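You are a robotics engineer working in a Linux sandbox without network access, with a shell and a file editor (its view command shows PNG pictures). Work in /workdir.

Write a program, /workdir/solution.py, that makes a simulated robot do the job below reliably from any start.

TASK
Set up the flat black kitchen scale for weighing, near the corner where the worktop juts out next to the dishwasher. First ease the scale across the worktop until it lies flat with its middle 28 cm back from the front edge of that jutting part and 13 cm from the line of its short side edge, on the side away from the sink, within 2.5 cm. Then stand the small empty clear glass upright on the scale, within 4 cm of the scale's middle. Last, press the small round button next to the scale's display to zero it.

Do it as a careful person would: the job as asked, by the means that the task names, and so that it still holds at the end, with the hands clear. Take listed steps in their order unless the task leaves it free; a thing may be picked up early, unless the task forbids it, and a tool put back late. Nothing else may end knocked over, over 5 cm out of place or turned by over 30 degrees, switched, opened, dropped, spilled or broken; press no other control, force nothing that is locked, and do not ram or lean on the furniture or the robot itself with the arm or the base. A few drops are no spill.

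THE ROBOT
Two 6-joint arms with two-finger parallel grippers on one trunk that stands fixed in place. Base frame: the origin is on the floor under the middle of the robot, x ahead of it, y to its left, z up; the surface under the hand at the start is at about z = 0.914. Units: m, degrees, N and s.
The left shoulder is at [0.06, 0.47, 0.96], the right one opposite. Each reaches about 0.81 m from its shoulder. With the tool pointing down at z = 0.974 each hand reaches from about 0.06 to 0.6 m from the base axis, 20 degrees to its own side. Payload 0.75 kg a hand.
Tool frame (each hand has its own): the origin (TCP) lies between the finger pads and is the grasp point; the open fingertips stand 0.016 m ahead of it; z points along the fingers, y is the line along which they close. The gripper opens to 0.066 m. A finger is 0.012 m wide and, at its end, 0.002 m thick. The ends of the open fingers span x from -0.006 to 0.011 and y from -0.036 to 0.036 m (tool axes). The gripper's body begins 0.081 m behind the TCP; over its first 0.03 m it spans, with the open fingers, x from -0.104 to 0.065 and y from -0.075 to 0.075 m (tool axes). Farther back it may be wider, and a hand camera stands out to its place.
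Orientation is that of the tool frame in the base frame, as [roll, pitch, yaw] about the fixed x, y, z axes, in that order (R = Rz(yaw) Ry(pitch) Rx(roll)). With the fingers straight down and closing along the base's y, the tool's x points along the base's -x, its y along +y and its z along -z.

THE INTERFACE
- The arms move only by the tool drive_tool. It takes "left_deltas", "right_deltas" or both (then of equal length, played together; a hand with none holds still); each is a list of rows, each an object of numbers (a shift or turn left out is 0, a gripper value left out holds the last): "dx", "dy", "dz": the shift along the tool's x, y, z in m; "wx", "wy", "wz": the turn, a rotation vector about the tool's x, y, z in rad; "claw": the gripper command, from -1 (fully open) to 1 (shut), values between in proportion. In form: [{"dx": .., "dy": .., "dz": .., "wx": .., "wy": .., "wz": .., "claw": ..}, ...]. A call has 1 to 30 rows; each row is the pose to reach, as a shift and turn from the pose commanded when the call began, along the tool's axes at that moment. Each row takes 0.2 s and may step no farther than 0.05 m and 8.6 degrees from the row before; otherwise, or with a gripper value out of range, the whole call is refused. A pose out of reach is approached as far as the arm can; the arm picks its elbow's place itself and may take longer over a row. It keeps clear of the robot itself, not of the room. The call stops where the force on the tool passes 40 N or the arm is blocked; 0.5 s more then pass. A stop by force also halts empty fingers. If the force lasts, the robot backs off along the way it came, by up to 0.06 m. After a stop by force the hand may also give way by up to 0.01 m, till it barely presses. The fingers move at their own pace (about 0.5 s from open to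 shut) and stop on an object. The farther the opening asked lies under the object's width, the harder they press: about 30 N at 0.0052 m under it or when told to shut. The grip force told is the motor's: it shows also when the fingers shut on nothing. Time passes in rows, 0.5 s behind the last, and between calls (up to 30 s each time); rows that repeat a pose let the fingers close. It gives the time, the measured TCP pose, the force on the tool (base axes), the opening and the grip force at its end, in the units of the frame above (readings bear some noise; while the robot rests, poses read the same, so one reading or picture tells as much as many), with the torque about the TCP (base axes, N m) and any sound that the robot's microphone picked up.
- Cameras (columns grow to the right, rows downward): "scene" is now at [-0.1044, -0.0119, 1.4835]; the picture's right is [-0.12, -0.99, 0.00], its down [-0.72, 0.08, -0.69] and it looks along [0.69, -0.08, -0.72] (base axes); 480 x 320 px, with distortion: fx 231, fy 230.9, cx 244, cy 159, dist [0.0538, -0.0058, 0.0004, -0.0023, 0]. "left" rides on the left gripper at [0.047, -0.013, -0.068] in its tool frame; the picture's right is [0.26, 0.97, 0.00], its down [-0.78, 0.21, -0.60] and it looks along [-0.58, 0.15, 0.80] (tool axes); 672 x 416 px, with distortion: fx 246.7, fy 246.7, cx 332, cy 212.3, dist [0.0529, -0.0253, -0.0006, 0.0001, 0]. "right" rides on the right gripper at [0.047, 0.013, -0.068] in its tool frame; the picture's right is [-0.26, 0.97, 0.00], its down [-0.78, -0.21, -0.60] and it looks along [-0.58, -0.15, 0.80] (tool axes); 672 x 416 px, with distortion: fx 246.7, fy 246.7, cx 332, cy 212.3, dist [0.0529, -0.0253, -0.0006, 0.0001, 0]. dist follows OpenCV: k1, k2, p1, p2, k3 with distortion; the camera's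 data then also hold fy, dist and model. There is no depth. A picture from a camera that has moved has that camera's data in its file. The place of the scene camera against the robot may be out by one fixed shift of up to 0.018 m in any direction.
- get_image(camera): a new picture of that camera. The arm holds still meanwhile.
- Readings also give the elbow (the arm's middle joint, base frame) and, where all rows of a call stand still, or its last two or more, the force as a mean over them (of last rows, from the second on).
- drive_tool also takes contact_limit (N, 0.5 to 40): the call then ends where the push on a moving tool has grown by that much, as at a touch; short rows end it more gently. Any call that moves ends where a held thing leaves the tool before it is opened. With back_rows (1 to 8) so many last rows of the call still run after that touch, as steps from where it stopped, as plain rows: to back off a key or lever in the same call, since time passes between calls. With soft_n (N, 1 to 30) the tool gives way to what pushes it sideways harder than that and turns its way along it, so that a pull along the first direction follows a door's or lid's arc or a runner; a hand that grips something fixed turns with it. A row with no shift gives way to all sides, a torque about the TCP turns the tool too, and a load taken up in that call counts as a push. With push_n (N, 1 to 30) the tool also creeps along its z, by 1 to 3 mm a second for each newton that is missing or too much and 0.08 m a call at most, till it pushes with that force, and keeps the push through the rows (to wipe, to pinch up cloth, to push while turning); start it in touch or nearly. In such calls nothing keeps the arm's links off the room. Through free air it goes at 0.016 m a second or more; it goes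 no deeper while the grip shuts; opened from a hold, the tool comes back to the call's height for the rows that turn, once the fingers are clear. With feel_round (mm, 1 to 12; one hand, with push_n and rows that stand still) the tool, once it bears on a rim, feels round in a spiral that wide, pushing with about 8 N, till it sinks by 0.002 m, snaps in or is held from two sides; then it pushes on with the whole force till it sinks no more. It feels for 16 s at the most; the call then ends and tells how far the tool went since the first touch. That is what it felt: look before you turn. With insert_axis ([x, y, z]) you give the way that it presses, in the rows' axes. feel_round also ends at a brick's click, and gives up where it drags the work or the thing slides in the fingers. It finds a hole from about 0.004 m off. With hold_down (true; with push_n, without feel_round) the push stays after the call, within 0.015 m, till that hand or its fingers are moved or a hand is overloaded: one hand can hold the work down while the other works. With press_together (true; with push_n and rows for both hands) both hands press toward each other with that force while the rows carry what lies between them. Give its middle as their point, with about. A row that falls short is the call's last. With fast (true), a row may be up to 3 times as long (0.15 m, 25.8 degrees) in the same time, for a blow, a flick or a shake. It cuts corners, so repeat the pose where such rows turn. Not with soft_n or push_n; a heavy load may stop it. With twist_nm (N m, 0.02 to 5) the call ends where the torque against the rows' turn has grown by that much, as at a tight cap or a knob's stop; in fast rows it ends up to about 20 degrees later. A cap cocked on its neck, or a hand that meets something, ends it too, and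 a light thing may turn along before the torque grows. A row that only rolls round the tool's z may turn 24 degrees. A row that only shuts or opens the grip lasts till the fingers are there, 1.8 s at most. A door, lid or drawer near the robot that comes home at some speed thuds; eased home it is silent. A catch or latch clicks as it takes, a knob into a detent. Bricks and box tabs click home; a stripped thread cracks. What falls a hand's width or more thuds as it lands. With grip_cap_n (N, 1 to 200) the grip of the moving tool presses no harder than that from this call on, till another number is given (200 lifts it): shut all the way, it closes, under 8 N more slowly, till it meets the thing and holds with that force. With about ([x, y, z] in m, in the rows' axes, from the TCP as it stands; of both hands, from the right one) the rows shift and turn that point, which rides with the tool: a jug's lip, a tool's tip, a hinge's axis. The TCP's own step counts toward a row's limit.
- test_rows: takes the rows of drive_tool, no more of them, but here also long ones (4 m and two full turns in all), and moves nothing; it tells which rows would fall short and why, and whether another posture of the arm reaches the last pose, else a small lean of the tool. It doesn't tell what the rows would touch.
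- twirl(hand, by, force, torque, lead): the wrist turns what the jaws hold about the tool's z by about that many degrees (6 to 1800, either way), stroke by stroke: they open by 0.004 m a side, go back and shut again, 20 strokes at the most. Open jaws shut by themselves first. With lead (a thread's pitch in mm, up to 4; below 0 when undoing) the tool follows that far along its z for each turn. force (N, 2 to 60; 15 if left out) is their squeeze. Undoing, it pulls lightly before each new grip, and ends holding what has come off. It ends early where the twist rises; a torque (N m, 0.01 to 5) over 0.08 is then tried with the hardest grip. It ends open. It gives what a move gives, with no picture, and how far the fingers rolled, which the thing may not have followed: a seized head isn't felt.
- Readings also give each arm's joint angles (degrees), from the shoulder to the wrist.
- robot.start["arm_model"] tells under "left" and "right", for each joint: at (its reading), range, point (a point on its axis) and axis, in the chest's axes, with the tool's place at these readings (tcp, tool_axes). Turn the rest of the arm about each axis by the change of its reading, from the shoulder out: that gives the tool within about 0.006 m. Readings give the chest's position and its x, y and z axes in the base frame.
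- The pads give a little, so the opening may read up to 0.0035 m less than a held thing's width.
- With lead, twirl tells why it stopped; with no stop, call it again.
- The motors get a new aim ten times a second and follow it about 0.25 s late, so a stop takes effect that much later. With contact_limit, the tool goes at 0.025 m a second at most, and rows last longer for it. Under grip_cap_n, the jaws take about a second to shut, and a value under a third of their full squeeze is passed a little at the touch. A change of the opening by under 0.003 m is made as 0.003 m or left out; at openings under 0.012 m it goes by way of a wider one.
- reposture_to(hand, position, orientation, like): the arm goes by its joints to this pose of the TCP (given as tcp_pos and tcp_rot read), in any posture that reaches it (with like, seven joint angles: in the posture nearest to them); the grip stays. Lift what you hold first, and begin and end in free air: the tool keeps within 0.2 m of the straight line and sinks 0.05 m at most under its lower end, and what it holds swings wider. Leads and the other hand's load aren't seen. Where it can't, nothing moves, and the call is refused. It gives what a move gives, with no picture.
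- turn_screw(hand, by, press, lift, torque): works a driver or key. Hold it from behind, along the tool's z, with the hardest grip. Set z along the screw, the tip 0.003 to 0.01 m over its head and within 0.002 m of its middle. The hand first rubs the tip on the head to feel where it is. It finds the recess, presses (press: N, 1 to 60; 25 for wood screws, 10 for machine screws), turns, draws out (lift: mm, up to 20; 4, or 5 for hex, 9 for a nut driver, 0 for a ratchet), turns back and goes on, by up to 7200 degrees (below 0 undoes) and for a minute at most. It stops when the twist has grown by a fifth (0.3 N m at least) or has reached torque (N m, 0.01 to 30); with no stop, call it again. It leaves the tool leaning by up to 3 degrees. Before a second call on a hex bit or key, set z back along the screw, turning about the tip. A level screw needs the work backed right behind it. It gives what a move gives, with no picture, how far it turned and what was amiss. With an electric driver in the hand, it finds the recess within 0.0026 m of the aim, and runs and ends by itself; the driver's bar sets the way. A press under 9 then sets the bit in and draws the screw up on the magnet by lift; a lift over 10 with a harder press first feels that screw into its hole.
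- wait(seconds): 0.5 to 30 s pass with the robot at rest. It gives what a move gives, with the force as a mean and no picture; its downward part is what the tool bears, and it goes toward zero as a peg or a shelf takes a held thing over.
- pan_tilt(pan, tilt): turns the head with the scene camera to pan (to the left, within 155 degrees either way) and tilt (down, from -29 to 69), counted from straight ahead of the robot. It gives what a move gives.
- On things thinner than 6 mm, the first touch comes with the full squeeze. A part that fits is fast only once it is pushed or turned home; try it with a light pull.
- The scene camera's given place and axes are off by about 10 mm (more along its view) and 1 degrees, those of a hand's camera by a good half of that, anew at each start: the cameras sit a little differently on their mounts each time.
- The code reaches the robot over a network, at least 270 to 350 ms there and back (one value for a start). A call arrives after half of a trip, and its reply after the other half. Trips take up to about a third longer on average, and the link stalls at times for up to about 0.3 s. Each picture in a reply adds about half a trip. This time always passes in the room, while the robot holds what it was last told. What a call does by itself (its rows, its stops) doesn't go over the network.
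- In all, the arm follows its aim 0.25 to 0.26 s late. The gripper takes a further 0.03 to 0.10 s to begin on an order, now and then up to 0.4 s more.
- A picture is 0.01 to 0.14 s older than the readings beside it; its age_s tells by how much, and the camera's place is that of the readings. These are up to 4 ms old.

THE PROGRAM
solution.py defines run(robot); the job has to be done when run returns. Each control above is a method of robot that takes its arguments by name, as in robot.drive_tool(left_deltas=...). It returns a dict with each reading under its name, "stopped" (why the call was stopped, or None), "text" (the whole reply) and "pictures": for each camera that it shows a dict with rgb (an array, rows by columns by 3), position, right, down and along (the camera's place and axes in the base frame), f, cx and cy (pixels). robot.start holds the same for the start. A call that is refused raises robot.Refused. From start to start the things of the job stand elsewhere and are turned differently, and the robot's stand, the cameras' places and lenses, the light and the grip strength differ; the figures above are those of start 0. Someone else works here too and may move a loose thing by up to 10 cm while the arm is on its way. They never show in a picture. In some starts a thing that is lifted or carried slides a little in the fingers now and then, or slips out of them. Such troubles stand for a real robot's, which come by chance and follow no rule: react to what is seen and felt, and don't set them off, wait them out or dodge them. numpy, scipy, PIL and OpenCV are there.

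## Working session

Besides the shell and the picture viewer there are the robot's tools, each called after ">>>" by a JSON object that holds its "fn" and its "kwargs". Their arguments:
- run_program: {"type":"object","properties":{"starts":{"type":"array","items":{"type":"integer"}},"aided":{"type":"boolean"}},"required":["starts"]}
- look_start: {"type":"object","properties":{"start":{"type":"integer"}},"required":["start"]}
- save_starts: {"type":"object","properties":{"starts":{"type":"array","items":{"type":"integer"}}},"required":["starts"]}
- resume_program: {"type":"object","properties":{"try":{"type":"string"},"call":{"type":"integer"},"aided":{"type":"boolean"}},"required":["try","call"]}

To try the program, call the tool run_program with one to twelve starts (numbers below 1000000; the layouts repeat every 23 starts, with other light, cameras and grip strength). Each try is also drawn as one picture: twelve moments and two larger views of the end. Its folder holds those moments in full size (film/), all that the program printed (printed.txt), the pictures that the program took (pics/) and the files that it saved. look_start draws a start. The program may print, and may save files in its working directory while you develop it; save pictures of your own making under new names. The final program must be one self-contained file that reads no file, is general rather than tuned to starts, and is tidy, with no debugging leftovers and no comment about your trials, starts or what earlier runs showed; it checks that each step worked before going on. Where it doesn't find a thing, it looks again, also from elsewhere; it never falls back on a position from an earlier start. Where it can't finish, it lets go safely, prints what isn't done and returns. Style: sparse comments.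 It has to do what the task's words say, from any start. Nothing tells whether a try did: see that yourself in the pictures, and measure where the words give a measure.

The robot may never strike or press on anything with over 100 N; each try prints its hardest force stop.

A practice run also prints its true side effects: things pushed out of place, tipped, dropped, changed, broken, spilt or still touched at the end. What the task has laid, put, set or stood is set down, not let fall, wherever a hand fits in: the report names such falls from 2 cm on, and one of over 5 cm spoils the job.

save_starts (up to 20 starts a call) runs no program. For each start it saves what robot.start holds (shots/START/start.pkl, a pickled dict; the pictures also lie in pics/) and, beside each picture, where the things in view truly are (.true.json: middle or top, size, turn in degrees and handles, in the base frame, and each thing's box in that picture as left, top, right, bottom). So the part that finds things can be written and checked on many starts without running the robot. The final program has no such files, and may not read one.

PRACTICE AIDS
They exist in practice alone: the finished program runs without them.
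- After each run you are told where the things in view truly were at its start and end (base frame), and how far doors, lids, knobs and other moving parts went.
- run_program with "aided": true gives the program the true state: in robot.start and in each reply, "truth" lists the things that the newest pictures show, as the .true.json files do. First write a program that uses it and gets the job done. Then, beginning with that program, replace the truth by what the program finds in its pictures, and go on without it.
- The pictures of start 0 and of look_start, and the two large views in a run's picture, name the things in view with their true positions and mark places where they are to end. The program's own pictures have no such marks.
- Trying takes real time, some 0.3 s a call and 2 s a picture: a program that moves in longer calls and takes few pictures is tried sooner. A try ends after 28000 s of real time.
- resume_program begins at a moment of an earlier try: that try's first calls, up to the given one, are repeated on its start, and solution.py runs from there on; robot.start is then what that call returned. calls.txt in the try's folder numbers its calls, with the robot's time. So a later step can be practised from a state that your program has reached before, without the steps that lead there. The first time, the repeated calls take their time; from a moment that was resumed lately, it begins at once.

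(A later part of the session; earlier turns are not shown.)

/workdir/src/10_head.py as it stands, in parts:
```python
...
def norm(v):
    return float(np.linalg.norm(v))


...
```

>>> {"fn": "run_program", "kwargs": {"starts": [5], "aided": true}}

```text
start 5: the program ran to its end; ended at 406 s after 220 calls; force stops 0; side effects: none; picture: runs/016_start5/film.png
truly, at the start (base frame, m): kitchen scale middle [0.459, -0.079, 0.923], turned -90.0 degrees; near end of the bench top [0.755, -0.045, 0.914], turned -90.0 degrees; juice glass middle [0.633, 0.206, 0.952], turned -122.0 degrees; kitchen scale tare button middle [0.373, -0.134, 0.933], slid to -0.0 (shut 0.0, open 0.002); dishwasher start button middle [0.477, 0.182, 0.808], slid to -0.0 (shut 0.0, open 0.003); dishwasher quick button middle [0.477, 0.24, 0.808], slid to -0.0 (shut 0.0, open 0.003); dishwasher power button middle [0.477, 0.298, 0.808], slid to -0.0 (shut 0.0, open 0.003)
truly, at the end (base frame, m): kitchen scale middle [0.608, -0.116, 0.923], turned -91.0 degrees; near end of the bench top [0.755, -0.045, 0.914], turned -90.0 degrees; juice glass middle [0.589, -0.093, 0.97], turned -157.0 degrees; salad spinner bowl middle [0.688, 0.442, 0.984], turned -90.0 degrees; salad spinner basket middle [0.688, 0.442, 0.977], turned -90.0 degrees; striped tea towel middle [0.578, 0.698, 0.929], its own corners [[0.607, 0.805, 0.843], [0.414, 0.666, 0.861], [0.611, 0.6, 0.921], [0.476, 0.711, 0.941]], 25% lying open; used cereal bowl middle [0.66, -0.6, 0.948], turned -90.0 degrees
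truly, parts that move: kitchen scale tare button slides from 0 (shut) to 2 (open) mm: -0 at the start, -0 to 2 on the way, -0 at the end; dishwasher start button slides from 0 (shut) to 3 (open) mm: -0 at the start, -0 to -0 on the way, -0 at the end; dishwasher quick button slides from 0 (shut) to 3 (open) mm: -0 at the start, -0 to -0 on the way, -0 at the end; dishwasher power button slides from 0 (shut) to 3 (open) mm: -0 at the start, -0 to -0 on the way, -0 at the end; cutlery drawer slides from 0 (shut) to 590 (open) mm: 0 at the start, 0 to 0 on the way, 0 at the end; spray trigger turns from 0 (shut) to 22 (open) degrees: -0 at the start, -0 to -0 on the way, -0 at the end; utensil drawer slides from 0 (shut) to 590 (open) mm: 0 at the start, 0 to 0 on the way, 0 at the end
Done.
```

```bash
cd /workdir; grep -v -e "\] push " -e felt -e "\] top" -e begin $(ls -d runs/*|tail -1)/dbg.txt
```

```text
[0]    TRUTH right scale[ 0.459 -0.079  0.923]y-90t0 glass[0.633 0.206 0.952]y-122t0
[1] scale error [ 0.142  -0.0374] [ 0.4612 -0.0678] 0.134 -1.049 False
[2] close right 0.705 (array([ 0.4621, -0.0776]), 0.0038, array([ 3.8,  1.8, -4.1])) [-0.0104  0.0011  0.0124] 0.865
[2] tilt 12 0.54
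[3]    TRUTH scene scale[ 0.546 -0.11   0.923]y-92t0 glass[0.633 0.206 0.952]y-122t0
[3] scale error [ 0.0563 -0.012 ] [ 0.5449 -0.1052] -1.586 -0.441 True
[3] pushed True 0 [ 0.0846 -0.0339] 0.001
[4] close right 0.659 (array([ 0.5477, -0.1071]), 0.0052, array([ 3.9,  1.6, -3.8])) [-0.0104  0.0011  0.0124] 0.865
[4] tilt 24 0.538
[5]    TRUTH scene scale[ 0.581 -0.113  0.923]y-91t0 glass[0.633 0.206 0.952]y-122t0
[5] scale error [ 0.0227 -0.0105] [ 0.5765 -0.1065] -0.725 -0.5 True
[5] pushed True 0 [ 0.0337 -0.0122] -0.0
[6] close right 0.659 (array([ 0.582 , -0.1103]), 0.0066, array([ 3.9,  1.7, -3.6])) [-0.0104  0.0011  0.0124] 0.865
[6] tilt 30 0.542
[7]    TRUTH scene scale[ 0.596 -0.115  0.923]y-89t0 glass[0.633 0.206 0.952]y-122t0
[7] scale error [ 0.0077 -0.0082] [ 0.5914 -0.1104] 1.053 -0.392 True
[7] pushed True 0 [ 0.0227 -0.0088] -0.008
[8] close right 0.636 (array([ 0.5968, -0.112 ]), 0.0069, array([ 3.8,  1.6, -3.6])) [-0.0104  0.0011  0.0124] 0.865
[8] tilt 33 0.542
[9]    TRUTH scene scale[ 0.608 -0.116  0.923]y-91t0 glass[0.633 0.206 0.952]y-122t0
[9] scale error [-0.0034 -0.008 ] [ 0.6003 -0.1114] -0.316 -0.293 True
[9] pushed True 0 [ 0.0077 -0.003 ] 0.003
[10] close left 0.682 (array([ 0.6096, -0.1173]), -0.0013, array([ 3.1, -1.9, -2.4])) [-0.0073  0.006   0.0059] 0.731
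[10] hint [0.6393 0.2122 0.957 ] 0.335
[11] glass [0.6323 0.2052 0.965 ] 0.571
[12] servo 0.11 [0.6242 0.2038 0.9558] [0.035 0.008] 0.467
[13] servo 0.07 [0.6283 0.2059 0.9513] [0.049 0.038] 0.483
[14] servo 0.045 [0.6274 0.2068 0.9523] [0.084 0.046] 0.477
[15] servo 0.025 [0.6281 0.2068 0.9542] [0.0812 0.058 ] 0.463
[15] grasp  t 258.1 [0.6283 0.2059 0.9596] e [ 0 -1 -1] q [ -32   29   92  107   24 -119] F [-13   6   3] w 0.066
[16] shut   t 260.7 [0.6292 0.206  0.9593] e [ 1 -1 -2] q [ -32   30   92  107   24 -119] F [-12   7   3] w 0.056
[17]    TRUTH left scale[ 0.608 -0.116  0.923]y-91t0 glass[0.633 0.206 0.953]y-121t2
[17] carry  t 262.5 [0.6301 0.2058 0.9672] e [ 1  0 -8] q [ -32   29   91  102   23 -113] F [  0  -2 -10] w 0.056
[18]    TRUTH left scale[ 0.608 -0.116  0.923]y-91t0 glass[0.634 0.207 0.96 ]y-122t3
[18] carry  t 264.8 [0.6268 0.1705 0.9722] e [ 0  0 -3] q [ -35   30   87   98   23 -108] F [-14   8   1] w 0.056
[19]    TRUTH left scale[ 0.608 -0.116  0.923]y-91t0 glass[0.63  0.171 0.964]y-125t3
[19] carry  t 267.0 [0.6256 0.1354 0.9748] e [1 1 0] q [ -37   33   83   96   20 -105] F [-13  10   2] w 0.056
[20]    TRUTH left scale[ 0.608 -0.116  0.923]y-91t0 glass[0.629 0.136 0.966]y-129t3
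[20] carry  t 269.3 [0.6225 0.098  0.9743] e [ 0  0 -1] q [-39  36  78  91  19 -99] F [-13   9   4] w 0.056
[21]    TRUTH left scale[ 0.608 -0.116  0.923]y-91t0 glass[0.626 0.1   0.966]y-133t3
[21] carry  t 271.7 [0.6195 0.0627 0.9929] e [-1  0  0] q [-41  37  71  74  18 -80] F [-14  13   2] w 0.056
[22]    TRUTH left scale[ 0.608 -0.116  0.923]y-91t0 glass[0.622 0.065 0.982]y-137t4
[22] carry  t 273.9 [0.6187 0.0265 0.9928] e [ 0  0 -1] q [-43  42  63  62  17 -67] F [-13  15   2] w 0.056
[23]    TRUTH left scale[ 0.608 -0.116  0.923]y-91t0 glass[0.621 0.029 0.98 ]y-141t3
[23] carry  t 277.1 [ 0.6152 -0.0082  0.9874] e [-1  1 -6] q [-44  47  54  48  18 -52] F [ 3 -2  3] w 0.056
[24]    TRUTH left scale[ 0.608 -0.116  0.923]y-91t0 glass[ 0.617 -0.005  0.973]y-144t4
[24] carry  t 284.6 [ 0.6129 -0.0449  0.99  ] e [-1  1 -3] q [-46  53  43  33  20 -36] F [-4  5  2] w 0.056
[25]    TRUTH left scale[ 0.608 -0.116  0.923]y-91t0 glass[ 0.613 -0.043  0.973]y-149t4
[25] carry  t 295.4 [ 0.6076 -0.0777  0.9879] e [ 0  0 -5] q [-47  62  25  18  27 -20] F [-5  7  2] w 0.055
[26]    TRUTH left scale[ 0.608 -0.116  0.923]y-91t0 glass[ 0.606 -0.075  0.972]y-153t5
[26] carry  t 299.1 [ 0.5891 -0.098   0.9929] e [-1 -2  0] q [-49  62  25  14  26 -15] F [-18  26  -3] w 0.055
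[27]    TRUTH left scale[ 0.608 -0.116  0.923]y-91t0 glass[ 0.588 -0.095  0.977]y-157t4
[27] down   t 304.0 [ 0.5898 -0.0981  0.9872] e [-1 -2  6] q [-48  61  28  14  23 -16] F [ 18 -25   3] w 0.055
[28]    TRUTH left scale[ 0.608 -0.116  0.923]y-91t0 glass[ 0.589 -0.096  0.971]y-157t3
[29]    TRUTH left scale[ 0.608 -0.116  0.923]y-91t0 glass[ 0.589 -0.093  0.97 ]y-157t0
[30] scale error [-0.0028 -0.0085] [ 0.5967 -0.1105] -0.133 -0.339 True
[31] close right 0.682 (array([ 0.608 , -0.1104]), 0.0073, array([ 3.7,  1.7, -2.9])) [-0.0104  0.0011  0.0124] 0.865
[31] on scale [-0.0216  0.02  ] 0.5
[32] button 0.917 (array([ 0.6068, -0.1142]), 0.00212585045387903, array([ 3.4645,  1.3253, -3.6187]))
[33] button 1.0 (array([ 0.6072, -0.1144]), 0.0023052031141178597, array([ 3.2001,  0.9781, -3.6744]))
[33]    ! 373.8 drive_tool heard: click
[33] press  t 377.1 [ 0.5252 -0.1683  0.9492] e [0 1 9] q [35 34 63 -5 72 26] F [10  6 19] w 0.0
[35] scale error [-0.0025 -0.0081] [ 0.5943 -0.1117] -0.112 -0.233 True
[36] close right 0.705 (array([ 0.6079, -0.1103]), 0.0071, array([ 3.9,  1.7, -2.9])) [-0.0104  0.0011  0.0124] 0.865
[36] on scale [-0.0216  0.02  ] 0.5
[36] ink 0.03
```

```bash
cd /workdir
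cat > dev/t14.py <<'E'
import numpy as np,sys,glob
np.set_printoptions(precision=2,suppress=True,linewidth=170)
for r in sys.argv[1:]:
    D=np.loadtxt(glob.glob(f'/workdir/runs/{int(r):03d}_*')[0]+'/lag.txt')
    for side in (1,-1):
        d=D[(D[:,0]==side)&(D[:,-1]>.06)]; q=np.radians(d[:,1:7]); lag=d[:,7:13]; way=d[:,13:19]
        if len(d)<10: continue
        up=q[:,1]+np.radians(11.3); fo=q[:,1]+q[:,2]
        print('run',r,'side',side,len(d),'err rms',d[:,19:22].std(0),'maxF',np.linalg.norm(d[:,22:25],axis=1).max())
        for j in range(6):
            o=[]
            for w in(-1,1):
                m=way[:,j]*w>.9
                if m.sum()<4: continue
                A=np.c_[np.ones(m.sum()),np.sin(up[m])-.6]; c=np.linalg.lstsq(A,lag[m,j],rcond=None)[0]
                o.append(f'{w:+d}: {np.median(lag[m,j]):+.2f} sd{lag[m,j].std():.2f} slope{c[1]:+.1f} res{(lag[m,j]-A@c).std():.2f}')
            print('  q',j+1,*o)
E
python3 dev/t14.py 16
```

```text
run 16 side 1 17 err rms [1.12 1.52 3.02] maxF 22.40535650240808
  q 1 -1: -0.15 sd0.05 slope+0.0 res0.05 +1: +0.07 sd0.10 slope+0.0 res0.10
  q 2 -1: -2.28 sd0.33 slope-1.6 res0.06 +1: -0.12 sd0.36 slope-1.2 res0.31
  q 3 -1: -1.04 sd0.44 slope-2.5 res0.36 +1: +0.03 sd0.32 slope-1.1 res0.05
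  q 4 -1: -0.21 sd0.35 slope-0.6 res0.34 +1: +0.70 sd0.75 slope-2.4 res0.57
  q 5 -1: -0.13 sd0.15 slope-0.3 res0.14 +1: +0.38 sd0.33 slope+0.2 res0.33
  q 6 -1: -0.36 sd0.64 slope+1.6 res0.55 +1: +0.38 sd0.32 slope-1.3 res0.30
run 16 side -1 56 err rms [1.45 1.74 3.7 ] maxF 25.709920264364882
  q 1 -1: -0.28 sd0.20 slope-0.2 res0.20 +1: +0.10 sd0.11 slope-0.1 res0.10
  q 2 -1: -2.69 sd0.36 slope-1.7 res0.22 +1: -0.10 sd0.24 slope-0.4 res0.23
  q 3 -1: -0.77 sd0.34 slope-0.1 res0.34 +1: +0.10 sd0.31 slope+0.0 res0.31
  q 4 -1: -0.31 sd0.23 slope-0.8 res0.21 +1: +0.12 sd0.23 slope-0.6 res0.19
  q 5 -1: -0.42 sd0.28 slope+0.7 res0.24 +1: +0.23 sd0.29 slope-0.6 res0.26
  q 6 -1: -0.33 sd0.25 slope+0.3 res0.24 +1: +0.16 sd0.22 slope+0.1 res0.22
```

```bash
cd /workdir && wc -l src/*.py && cat src/10_head.py src/20_arm.py
```

```text
   52 src/10_head.py
  211 src/20_arm.py
  125 src/30_view.py
  237 src/40_scale.py
   96 src/50_glass.py
  282 src/60_job.py
 1003 total
"""Slide the kitchen scale to its place, stand the glass on it and zero it."""
import copy

import cv2
import numpy as np
from scipy import ndimage
from scipy.optimize import least_squares
from scipy.spatial.transform import Rotation

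WORKTOP, SLAB = 0.914, 0.038
GOAL_BACK, GOAL_SIDE = 0.28, 0.13

# Scale axes: x from the display to the far end, y to the left.
SCALE_HALF = np.array([0.11, 0.085])
SCALE_TOP, PLATE = WORKTOP + 0.018, 0.0064
DISPLAY, DISPLAY_HALF = np.array([-0.0865, 0.0]), np.array([0.0121, 0.0304])
BUTTON = np.array([-0.086, -0.055])

GLASS_HEIGHT, GLASS_FOOT, GLASS_RIM = 0.075, 0.0245, 0.030

SHOULDER = {"left": np.array([0.06, 0.47, 0.96]), "right": np.array([0.06, -0.47, 0.96])}
UPPER_ARM, FOREARM, HAND_LENGTH, ELBOW_BEND = 0.3059, 0.3, 0.1997, 11.31
FINGERTIP = 0.016
UP = np.array([0.0, 0.0, 1.0])


class Trouble(Exception):
    """A step that cannot be finished."""


def norm(v):
    return float(np.linalg.norm(v))


def heading(degrees):
    return np.array([np.cos(np.radians(degrees)), np.sin(np.radians(degrees))])


def bearing(v):
    return float(np.degrees(np.arctan2(v[1], v[0])))


def turn(points, degrees):
    c, s = heading(degrees)
    return np.asarray(points) @ np.array([[c, s], [-s, c]])


def at_height(xy, z):
    xy = np.asarray(xy, float)
    return np.concatenate([xy, np.broadcast_to(z, xy.shape[:-1])[..., None]], -1)


# ---------------------------------------------------------------- arms

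def tool_axes(azimuth, tilt=0.0):
    """Fingers tilted from straight down toward the azimuth, their closing line level."""
    return Rotation.from_euler("ZY", [azimuth, -tilt], degrees=True).as_matrix() @ np.diag([-1.0, 1.0, -1.0])


def wrap(degrees):
    return (np.asarray(degrees) + 180.0) % 360.0 - 180.0


def forward(q):
    """Tool pose from the shoulder, for joint angles counted about right-handed axes."""
    upper = Rotation.from_euler("ZY", [q[0], q[1] + ELBOW_BEND], degrees=True)
    fore = Rotation.from_euler("ZY", [q[0], q[1] + q[2]], degrees=True)
    tool = fore * Rotation.from_euler("ZYZ", q[3:], degrees=True)
    return upper.apply(UPPER_ARM * UP) + fore.apply(FOREARM * UP) + tool.apply(HAND_LENGTH * UP), tool.as_matrix()


def inverse(position, axes, near):
    wrist = position - HAND_LENGTH * axes[:, 2]
    span = min(norm(wrist), UPPER_ARM + FOREARM - 3e-4)
    lean = np.arctan2(norm(wrist[:2]), wrist[2])
    upper = np.degrees(lean - np.arccos((UPPER_ARM**2 + span**2 - FOREARM**2) / (2 * UPPER_ARM * span)))
    fore = np.degrees(lean + np.arccos((FOREARM**2 + span**2 - UPPER_ARM**2) / (2 * FOREARM * span)))
    m = Rotation.from_euler("ZY", [bearing(wrist), fore], degrees=True).as_matrix().T @ axes
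    roll, pitch, spin = bearing(m[:2, 2]), np.degrees(np.arccos(np.clip(m[2, 2], -1, 1))), bearing([-m[2, 0], m[2, 1]])
    if abs(wrap(roll - near[3])) > 90:
        roll, pitch, spin = wrap(roll + 180), -pitch, wrap(spin + 180)
    return np.array([bearing(wrist), upper - ELBOW_BEND, fore - upper + ELBOW_BEND, roll, pitch, spin])


class Arm:
    """Moves one arm along straight lines, leading each joint by its sag and friction."""

    SAG = np.array([0.0, 1.35, 0.3, 0.0, 0.15, 0.0])
    FRICTION = np.array([0.15, 0.9, 0.45, 0.15, 0.45, 0.15])
    EASY_SPAN, FULL_SPAN, STRETCHED = 0.56, 0.601, 55.0

    def __init__(self, rig, hand):
        self.rig, self.hand, self.shoulder = rig, hand, SHOULDER[hand]
        self.side = 1.0 if hand == "left" else -1.0
        self.signs = np.array([-self.side, 1, 1, -self.side, 1, -self.side])
        self.aim = self.goal = (self.position, self.axes)
        self.way = np.zeros(6)
        self.leads = np.array([-self.SAG - self.FRICTION, -self.SAG + self.FRICTION])

    def read(self, name):
        return self.rig.state[f"{self.hand}_{name}"]

    @property
    def position(self):
        return np.array(self.read("tcp_pos"), float)

    @property
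    def axes(self):
        return Rotation.from_euler("xyz", self.read("tcp_rot"), degrees=True).as_matrix()

    @property
    def opening(self):
        return self.read("gripper_width")

    @property
    def joints(self):
        return np.delete(np.array(self.read("joint angles"), float), 2) * self.signs

    def solve(self, position, axes, near=None):
        return inverse(position - self.shoulder, axes, self.joints if near is None else near)

    def azimuth(self, point):
        return bearing(point[:2] - self.shoulder[:2])

    def stretch(self, position, axes):
        return norm(position - HAND_LENGTH * axes[:, 2] - self.shoulder)

    def within_reach(self, position, axes, span=EASY_SPAN):
        """The position, drawn level toward the shoulder as far as the arm's length asks."""
        wrist = position - HAND_LENGTH * axes[:, 2] - self.shoulder
        excess = norm(wrist[:2]) - np.sqrt(span**2 - wrist[2] ** 2)
        return position - at_height(max(excess, 0.0) * heading(bearing(wrist)), 0.0)

    def jump(self, position, axes):
        """Goes by the joints, which also makes the commanded pose known exactly."""
        q = self.solve(position, axes, np.zeros(6))
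        self.way = np.sign(q - self.joints)
        self.rig.call("reposture_to", hand=self.hand, position=position.tolist(),
                      orientation=Rotation.from_matrix(axes).as_euler("xyz", degrees=True).tolist(),
                      like=np.insert(q * self.signs, 2, 0.0).tolist())
        self.aim = self.goal = (position, axes)
        if self.rig.state["stopped"]:
            self.aim = self.goal = (self.position, self.axes)

    def line(self, position, axes, step):
        start, start_axes = self.position, self.axes
        twist = Rotation.from_matrix(start_axes.T @ axes).as_rotvec()
        count = int(max(1, np.ceil(norm(position - start) / step), np.ceil(np.degrees(norm(twist)) / 5)))
        return [(start + (position - start) * k, start_axes @ Rotation.from_rotvec(twist * k).as_matrix())
                for k in np.arange(count + 1) / count]

    def stairs(self, path):
        """Near full stretch the shoulder and the elbow take turns, as their joint friction would read as a blow."""
        stepped, last = path[:1], self.solve(*path[0])
        for position, axes in path[1:]:
            q = self.solve(position, axes, last)
            if min(q[2], last[2]) < self.STRETCHED and (q[1] - last[1]) * (q[2] - last[2]) < 0:
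                treads = np.linspace(last, q, 2 + int(abs(q[2] - last[2]) / 3.5))
                for before, after in zip(treads, treads[1:]):
                    riser = after.copy()
                    riser[1:3] = np.minimum(before, after)[1:3] - 0.3
                    for tcp, tool in map(forward, (riser, riser, after, after)):
                        stepped.append((self.shoulder + tcp + HAND_LENGTH * (axes - tool)[:, 2], axes))
            else:
                stepped.append((position, axes))
            last = q
        return stepped

    def plan(self, path):
        """Commanded poses, each with the way that the joints last moved."""
        q = self.solve(*path[0])
        way, last, aims = self.way, self.solve(*self.aim), []
        for position, axes in path[1:]:
            wanted = self.solve(position, axes, q)
            way = np.clip(way + (wanted - q) / 0.08, -1, 1)
            q = wanted
            led = q + (self.leads[0] * (1 - way) + self.leads[1] * (1 + way)) / 2
            led[2] = max(led[2], ELBOW_BEND + 3.5)
            parts = 1 + int(max(np.abs(led - last) / [4, 4, 7, 7, 6, 7]))
            while True:
                poses = [forward(last + (led - last) * k / parts) for k in range(parts + 1)]
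                if all(norm(a[0] - b[0]) < 0.045 and np.trace(a[1].T @ b[1]) > 1 + 2 * np.cos(np.radians(8))
                       for a, b in zip(poses, poses[1:])):
                    break
                parts += 1
            aims += [(p + self.shoulder, r, way) for p, r in poses[1:]]
            last = led
        return aims

    def follow(self, path):
        """Returns False when the arm was stopped on the way."""
        aims = self.plan(path)
        self.goal = path[-1]
        for first in range(0, len(aims), 30):
            part, (start, axes) = aims[first:first + 30], self.aim
            rows = [dict(zip(("dx", "dy", "dz", "wx", "wy", "wz"),
                             map(float, (*axes.T @ (p - start), *Rotation.from_matrix(axes.T @ r).as_rotvec()))))
                    for p, r, _ in part]
            reply = self.rig.call("drive_tool", **{f"{self.hand}_deltas": rows})
            self.aim, self.way = part[-1][:2], part[-1][2]
            if reply["stopped"] or "commanded pose" in reply["text"] or norm(self.position - self.aim[0]) > 0.06:
                self.aim = self.goal = (self.position, self.axes)
                self.way = np.zeros(6)
                return False
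        return True

    def learn(self):
        """Takes each joint's present lag as its lead for the way that it last moved."""
        lag = self.solve(*self.aim) - self.solve(self.position, self.axes)
        for row, way in enumerate((-1, 1)):
            usual = -self.SAG + way * self.FRICTION
            moved = self.way * way > 0.9
            self.leads[row, moved] = np.clip(lag, usual - 1.2, usual + 1.2)[moved]

    def move(self, position, axes=None, step=0.025, within=np.inf, level=False):
        """Returns False when the arm was stopped; `level` keeps strictly to the line."""
        axes = self.goal[1] if axes is None else axes
        for _ in range(4):
            path = self.line(position, axes, step)
            if not self.follow(path if level else self.stairs(path)):
                return False
            self.learn()
            if norm(self.position - position) < within:
                break
        return True

    def feel_down(self, lowest, lag=0.004):
        """Sinks in small steps to the height `lowest`; True if the tool stalls before, `lag` behind its aim."""
        (start, axes), heights = self.goal, [self.position[2]]
        while heights[-1] > lowest:
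            sunk, gone = 0.003 * len(heights), heights[0] - heights[-1]
            behind = sunk - 0.003 - gone
            if behind > 0.02 or (behind > lag and gone > 0.002 and len(heights) > 2 and heights[-3] - heights[-1] < 0.002):
                debug("felt", np.round(-np.diff(heights) * 1000, 1))
                return True
            if not self.follow([self.goal, (start - sunk * UP, axes)]):
                return True
            heights.append(self.position[2])
        debug("felt nothing", np.round(-np.diff(heights) * 1000, 1))
        return False

    def grip(self, claw):
        self.rig.call("drive_tool", **{f"{self.hand}_deltas": [{"claw": float(claw)}] * 4})

    def park(self):
        spot = at_height(self.shoulder[:2] + 0.24 * heading(-7 * self.side), 1.17)
        self.jump(spot, tool_axes(self.azimuth(spot)))


class Rig:
    def __init__(self, robot):
        self.robot, self.state = robot, dict(robot.start)
        self.left, self.right = Arm(self, "left"), Arm(self, "right")

    def call(self, name, **arguments):
        reply = getattr(self.robot, name)(**arguments)
        self.state.update(reply)
        return reply

    def picture(self, camera):
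        return self.call("get_image", camera=camera)["pictures"][camera]
```

```bash
cd /workdir && cat src/60_job.py
```

```text
# ---------------------------------------------------------------- the job

GLASS_TILT, GLASS_SKEW = 68.0, 18.0
TAPER = 2 * (GLASS_RIM - GLASS_FOOT) / GLASS_HEIGHT


class Push:
    """Both fingertips bear on one side of the scale, which keeps it square; the far side is hooked."""

    def __init__(self, job, scale, shift):
        self.shift, self.side = shift, int(round(wrap(bearing(shift) - scale.yaw) / 90)) % 4
        self.inward = inward = heading(scale.yaw + 90 * self.side)
        back, across = turn(inward, -job.corner.yaw)
        self.arm, self.hook = job.left if across < -0.7 else job.right, back < -0.7
        self.azimuth = bearing(inward) + 180 * self.hook + np.clip(wrap(job.corner.yaw - scale.yaw), -4, 4)
        along, depth, width = turn(inward, 90), SCALE_HALF[self.side % 2], SCALE_HALF[1 - self.side % 2]
        off_centre = np.clip(-depth * (shift @ along) / (shift @ inward), 0.06 - width, width - 0.06)
        self.contact = scale.xy - inward * (depth + job.overshoot[self.side]) + along * off_centre
        self.probe, self.begin = scale.xy - 0.4 * depth * inward, self.contact - 0.022 * inward
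        self.tilt = min(range(12, 58, 3), key=lambda tilt: max(self.stretch(tilt), 0.545))

    def tcp(self, spot, z, tilt=None):
        """With the fingertips' lower end at the height z, and the part that meets the scale at the spot."""
        cos, sin = heading(tilt or self.tilt)
        lead = FINGERTIP * sin + (-0.011 * cos - 0.01 * sin / cos if self.hook else 0.001)
        return at_height(spot - lead * heading(self.azimuth), z + FINGERTIP * cos + 0.011 * sin)

    def stretch(self, tilt):
        return max(self.arm.stretch(self.tcp(spot, SCALE_TOP, tilt), tool_axes(self.azimuth, tilt))
                   for spot in (self.probe, self.begin, self.contact + self.shift))

    def run(self, lean):
        """Feels for the scale's top, steps down beside it and pushes; False if something was in the way."""
        arm, tcp, axes = self.arm, self.tcp, lean.T @ tool_axes(self.azimuth, self.tilt)
        debug("tilt", self.tilt, self.stretch(self.tilt))
        arm.move(arm.within_reach(tcp(self.probe, SCALE_TOP + 0.1), axes), axes)
        if not (arm.move(tcp(self.probe, SCALE_TOP + 0.018), within=0.003) and arm.feel_down(tcp(self.probe, SCALE_TOP - 0.012)[2])):
            return False
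        top = arm.position[2] - tcp(self.probe, 0.0)[2]
        debug_arm(arm, "top")
        debug("top", top - SCALE_TOP)
        arm.move(tcp(self.probe, top + 0.02))
        pushed = arm.move(tcp(self.begin, top + 0.012), within=0.002) and not arm.feel_down(tcp(self.begin, top - 0.007)[2])
        debug_arm(arm, "begin")
        for spot in np.linspace(self.contact, self.contact + self.shift, 2 + int(norm(self.shift) / 0.03)):
            if pushed:
                pushed = arm.move(tcp(spot, top - 0.01), step=0.008, level=True) and norm(arm.position - arm.goal[0]) < 0.02
                debug_arm(arm, "push")
        arm.move(arm.position + at_height(-0.008 * self.inward, 0.03), step=0.01)
        return pushed


class Job:
    def __init__(self, robot):
        self.rig = Rig(robot)
        self.left, self.right = self.rig.left, self.rig.right
        self.cameras = {arm: HandCamera(arm) for arm in (self.left, self.right)}
        self.scene = self.scale = self.corner = self.side_seen = None
        self.overshoot = np.zeros(4)
        self.glass_hint = None

    def withdraw(self, arm):
        """Up, in toward the shoulder and round to the side."""
        if arm.position[2] < 1.06:
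            arm.move(arm.within_reach(at_height(arm.position[:2], 1.08), arm.axes), arm.axes)
        azimuth = arm.azimuth(arm.position)
        if norm(arm.position[:2] - arm.shoulder[:2]) > 0.4:
            arm.move(at_height(arm.shoulder[:2] + 0.36 * heading(azimuth), 1.14), tool_axes(azimuth + 10 * arm.side), step=0.035)
        arm.park()

    def overview(self):
        for pan, tilt in ((-2, 47), (-12, 52), (8, 42), (-2, 47)):
            if norm(np.subtract(self.rig.state["head pan, tilt"], (pan, tilt))) > 1.5:
                self.rig.call("pan_tilt", pan=pan, tilt=tilt)
            result = survey(View(self.rig.picture("scene")))
            if result:
                self.scene, self.scale, self.corner, self.side_seen = result
                debug("scale error", self.scale_error(), self.scale.xy, self.scale.yaw, self.corner.yaw, self.side_seen)
                return
            debug("survey failed")
        raise Trouble("the scale or the worktop's corner was not found")

    def look_at_scale(self, arm):
        """From where the whole scale shows below the fingers; None if it is not where the overview had it."""
        azimuth = arm.azimuth(self.scale.xy)
        for skew, back, z in ((-12, 0.17, 1.12), (12, 0.16, 1.16), (-12, 0.13, 1.19)):
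            for tilt in range(15, 55, 3):
                axes = tool_axes(azimuth + skew * arm.side, tilt)
                spot = arm.within_reach(at_height(self.scale.xy - back * heading(azimuth), z), axes)
                if bearing([z - SCALE_TOP, norm(spot[:2] - self.scale.xy)]) < tilt + 13:
                    break
            arm.move(spot, axes, step=0.035)
            near = CloseUp(self.cameras[arm], self.scale)
            debug("close", arm.hand, near.share, near.found and (near.scale.xy, round(near.lift, 4), Rotation.from_matrix(near.lean).as_rotvec(degrees=True).round(1)), self.cameras[arm].shift, self.cameras[arm].fit)
            if near.found:
                return near if norm(near.scale.xy - self.scale.xy) < 0.05 else None
        return None

    # The scale

    def scale_error(self):
        """What the scale has yet to move, back from the front edge and toward the side edge."""
        return np.array([GOAL_BACK, -GOAL_SIDE]) - self.corner.local(self.scale.xy)

    def slide_scale(self):
        """One push toward the goal; a long way is taken in two, so that the first shows the hand's error."""
        back, across = error = self.scale_error()
        leg = 0.6 * back if back > 0.05 else back
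        shifts = [(leg, np.clip(across, -0.38 * abs(leg), 0.38 * abs(leg)))] * int(abs(back) > 0.005)
        if abs(across) > 0.008:
            shifts.insert(0 if abs(across) > 0.28 * abs(back) + 0.008 else 1, (0.0, across))
        pushes = (Push(self, self.scale, turn(shift, self.corner.yaw)) for shift in shifts)
        push = next((push for push in pushes if push.stretch(push.tilt) < Arm.FULL_SPAN - 0.006), None)
        if push is None:
            return False
        near = self.look_at_scale(push.arm)
        pushed = near is not None and Push(self, near.scale, push.shift).run(near.lean)
        self.withdraw(push.arm)
        self.overview()
        excess = (turn(error - self.scale_error(), self.corner.yaw) - push.shift) @ push.inward
        debug("pushed", pushed, push.side, push.shift, excess)
        if pushed and abs(excess) < 0.02:
            self.overshoot[push.side] += 0.7 * excess
        return True

    # The glass

    def find_glass(self):
        arm = self.left
        hint, score = GlassMatcher(self.scene, 0.7).search(self.corner.out([0.36, 0.15]), 0.17)
        debug("hint", hint, score)
        spots = [spot[:2] for spot in (self.glass_hint, hint) if spot is not None]
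        for spot in spots + list(self.corner.out([[0.34, 0.16], [0.45, 0.15], [0.24, 0.12], [0.36, 0.04]])):
            azimuth = arm.azimuth(spot) + GLASS_SKEW
            axes = tool_axes(azimuth, 12)
            arm.move(arm.within_reach(at_height(spot - 0.15 * heading(azimuth), 1.08), axes), axes, step=0.035)
            place, score = GlassMatcher(self.cameras[arm].look(), 1.2).search(spot, 0.14)
            debug("glass", place, score)
            if score > 0.3:
                return place[:2]
        raise Trouble("the glass was not found standing on the worktop")

    def grasp_glass(self, spot, level):
        """Closes in on the glass, looking again at each step."""
        arm = self.left
        azimuth = arm.azimuth(spot) + GLASS_SKEW
        axes, way, height = tool_axes(azimuth, GLASS_TILT), heading(azimuth), level + GRASP_HEIGHT
        place, lean = at_height(spot, height), np.zeros(2)
        self.glass_hint = spot
        arm.move(at_height(spot - 0.13 * way, height + 0.085), axes)
        for back, above, doubt in ((0.11, 0.035, (0.03, 0.04, 0.018)), (0.07, 0.008, (0.014, 0.02, 0.012)),
                                   (0.045, 0.002, (0.01, 0.015, 0.009)), (0.025, 0.0, (0.008, 0.01, 0.006))):
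            arm.move(at_height(place[:2] - back * way, height + above), step=0.012, within=0.0015)
            place, lean, fit = GlassMatcher(self.cameras[arm].look(), 1.5).refine(place, lean, np.array(doubt))
            debug("servo", back, place, lean, fit)
            if fit < 0.25:
                return False
        arm.move(arm.within_reach(at_height(place[:2], height), axes, arm.FULL_SPAN), step=0.008, within=0.002)
        debug_arm(arm, "grasp")
        debug_look(arm.rig, "left")
        arm.grip(1)
        debug_arm(arm, "shut")
        debug_look(arm.rig, "left")
        return self.holding()

    def holding(self):
        return 0.04 < self.left.opening < 0.063

    def carry_glass(self, level, scale):
        """Carries it low; the glass's taper tells from the opening how far it has slid down in the fingers."""
        arm = self.left
        start, opening = arm.position, arm.opening
        first = bearing(arm.goal[1][:2, 2])
        last = arm.azimuth(scale.xy) + (GLASS_SKEW if norm(scale.xy - arm.shoulder[:2]) < 0.725 else 5)
        count = 1 + int(norm(scale.xy - start[:2]) / 0.04)
        for k in np.arange(count + 1) / count:
            self.glass_hint = arm.position
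            if not self.holding():
                return
            spot = start[:2] + (scale.xy - start[:2]) * k
            below = SCALE_TOP if norm(np.maximum(np.abs(scale.local(spot)) - SCALE_HALF, 0)) < 0.095 else WORKTOP
            height = start[2] + below - level + 0.016 + max(arm.opening - opening, 0) / TAPER
            axes = tool_axes(first + wrap(last - first) * k, GLASS_TILT)
            arm.move(arm.within_reach(at_height(spot, height), axes, arm.FULL_SPAN), axes, step=0.012)
            debug_arm(arm, "carry")
            debug_look(arm.rig, "left")

    def let_go(self):
        """Sets down whatever the left hand holds, opens it and backs away."""
        arm = self.left
        if self.holding():
            arm.feel_down(WORKTOP + GRASP_HEIGHT - 0.02)
            debug_arm(arm, "down")
            debug_look(arm.rig, "left")
        arm.grip(-1)
        debug_look(arm.rig, "left")
        way = heading(bearing(arm.axes[:2, 2]))
        arm.move(arm.position + at_height(-0.03 * way, 0.002), step=0.008)
        arm.move(arm.position + at_height(-0.04 * way, 0.03), step=0.015)

    def place_glass(self, on_scale):
        near = self.look_at_scale(self.left)
        if near:
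            spot, level = (self.find_glass(), WORKTOP) if on_scale is None else (near.scale.out(on_scale), SCALE_TOP)
            if self.grasp_glass(spot, level):
                self.carry_glass(level, near.scale)
            self.let_go()
        self.withdraw(self.left)

    def glass_on_scale(self, near):
        spot, score = GlassMatcher(near.view, 1.2).search_scale(near.seen)
        debug("on scale", spot, score)
        return spot if score > 0.3 else None

    # The button

    def press_button(self, near, lag):
        arm = self.right
        axes, tip = tool_axes(near.scale.yaw + 10, 12), np.array([0.007, 0.0, FINGERTIP])

        def over_button(height):
            return at_height(near.scale.out(BUTTON), SCALE_TOP + height - near.lift) - near.lean @ axes @ tip

        arm.grip(1)
        arm.move(arm.within_reach(over_button(0.13), axes), axes)
        for height in (0.05, 0.035):
            arm.move(over_button(height), within=0.002)
            near = CloseUp(self.cameras[arm], near.scale, near.lean)
            debug("button", near.share, near.found and (near.scale.xy, near.lift, Rotation.from_matrix(near.lean).as_rotvec(degrees=True)))
            if not near.found:
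                break
        else:
            arm.move(over_button(0.014), within=0.0015)
            arm.feel_down(over_button(-0.012)[2], lag)
            debug_arm(arm, "press")
            debug_look(arm.rig, "right")
        arm.move(arm.within_reach(at_height(arm.position[:2], SCALE_TOP + 0.14), axes))
        arm.grip(-1)

    def work(self):
        """Looks at how things stand and does the first step that is still open, until none is."""
        pushes = lifts = presses = 0
        self.left.park()
        self.right.park()
        self.cameras[self.right].look()
        self.overview()
        for _ in range(24):
            miss = norm(self.scale_error()) if self.side_seen else np.inf
            if miss > (0.011 if pushes < 5 and not lifts else 0.02):
                pushes += 1
                if pushes <= 10 and self.slide_scale():
                    continue
                if miss > 0.024:
                    raise Trouble("the scale is not at its place, and the glass and the button are left")
            near = self.look_at_scale(self.right) if lifts else None
            glass = self.glass_on_scale(near) if near else None
            if glass is not None and norm(glass) < 0.033:
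                if presses and near.shows_zero():
                    return self.withdraw(self.right)
                presses += 1
                if presses > 4:
                    raise Trouble("the scale is not zeroed")
                self.press_button(near, 0.004 + 0.003 * presses)
                self.withdraw(self.right)
            else:
                if lifts:
                    self.withdraw(self.right)
                lifts += 1
                if lifts > 6:
                    raise Trouble("the glass does not stand on the scale's middle, and the scale is not zeroed")
                self.place_glass(glass)
            self.overview()
        raise Trouble("the steps kept coming undone")


def run(robot):
    job = Job(robot)
    try:
        job.work()
        print("Done.")
    except Trouble as trouble:
        print("Not done:", trouble)
```

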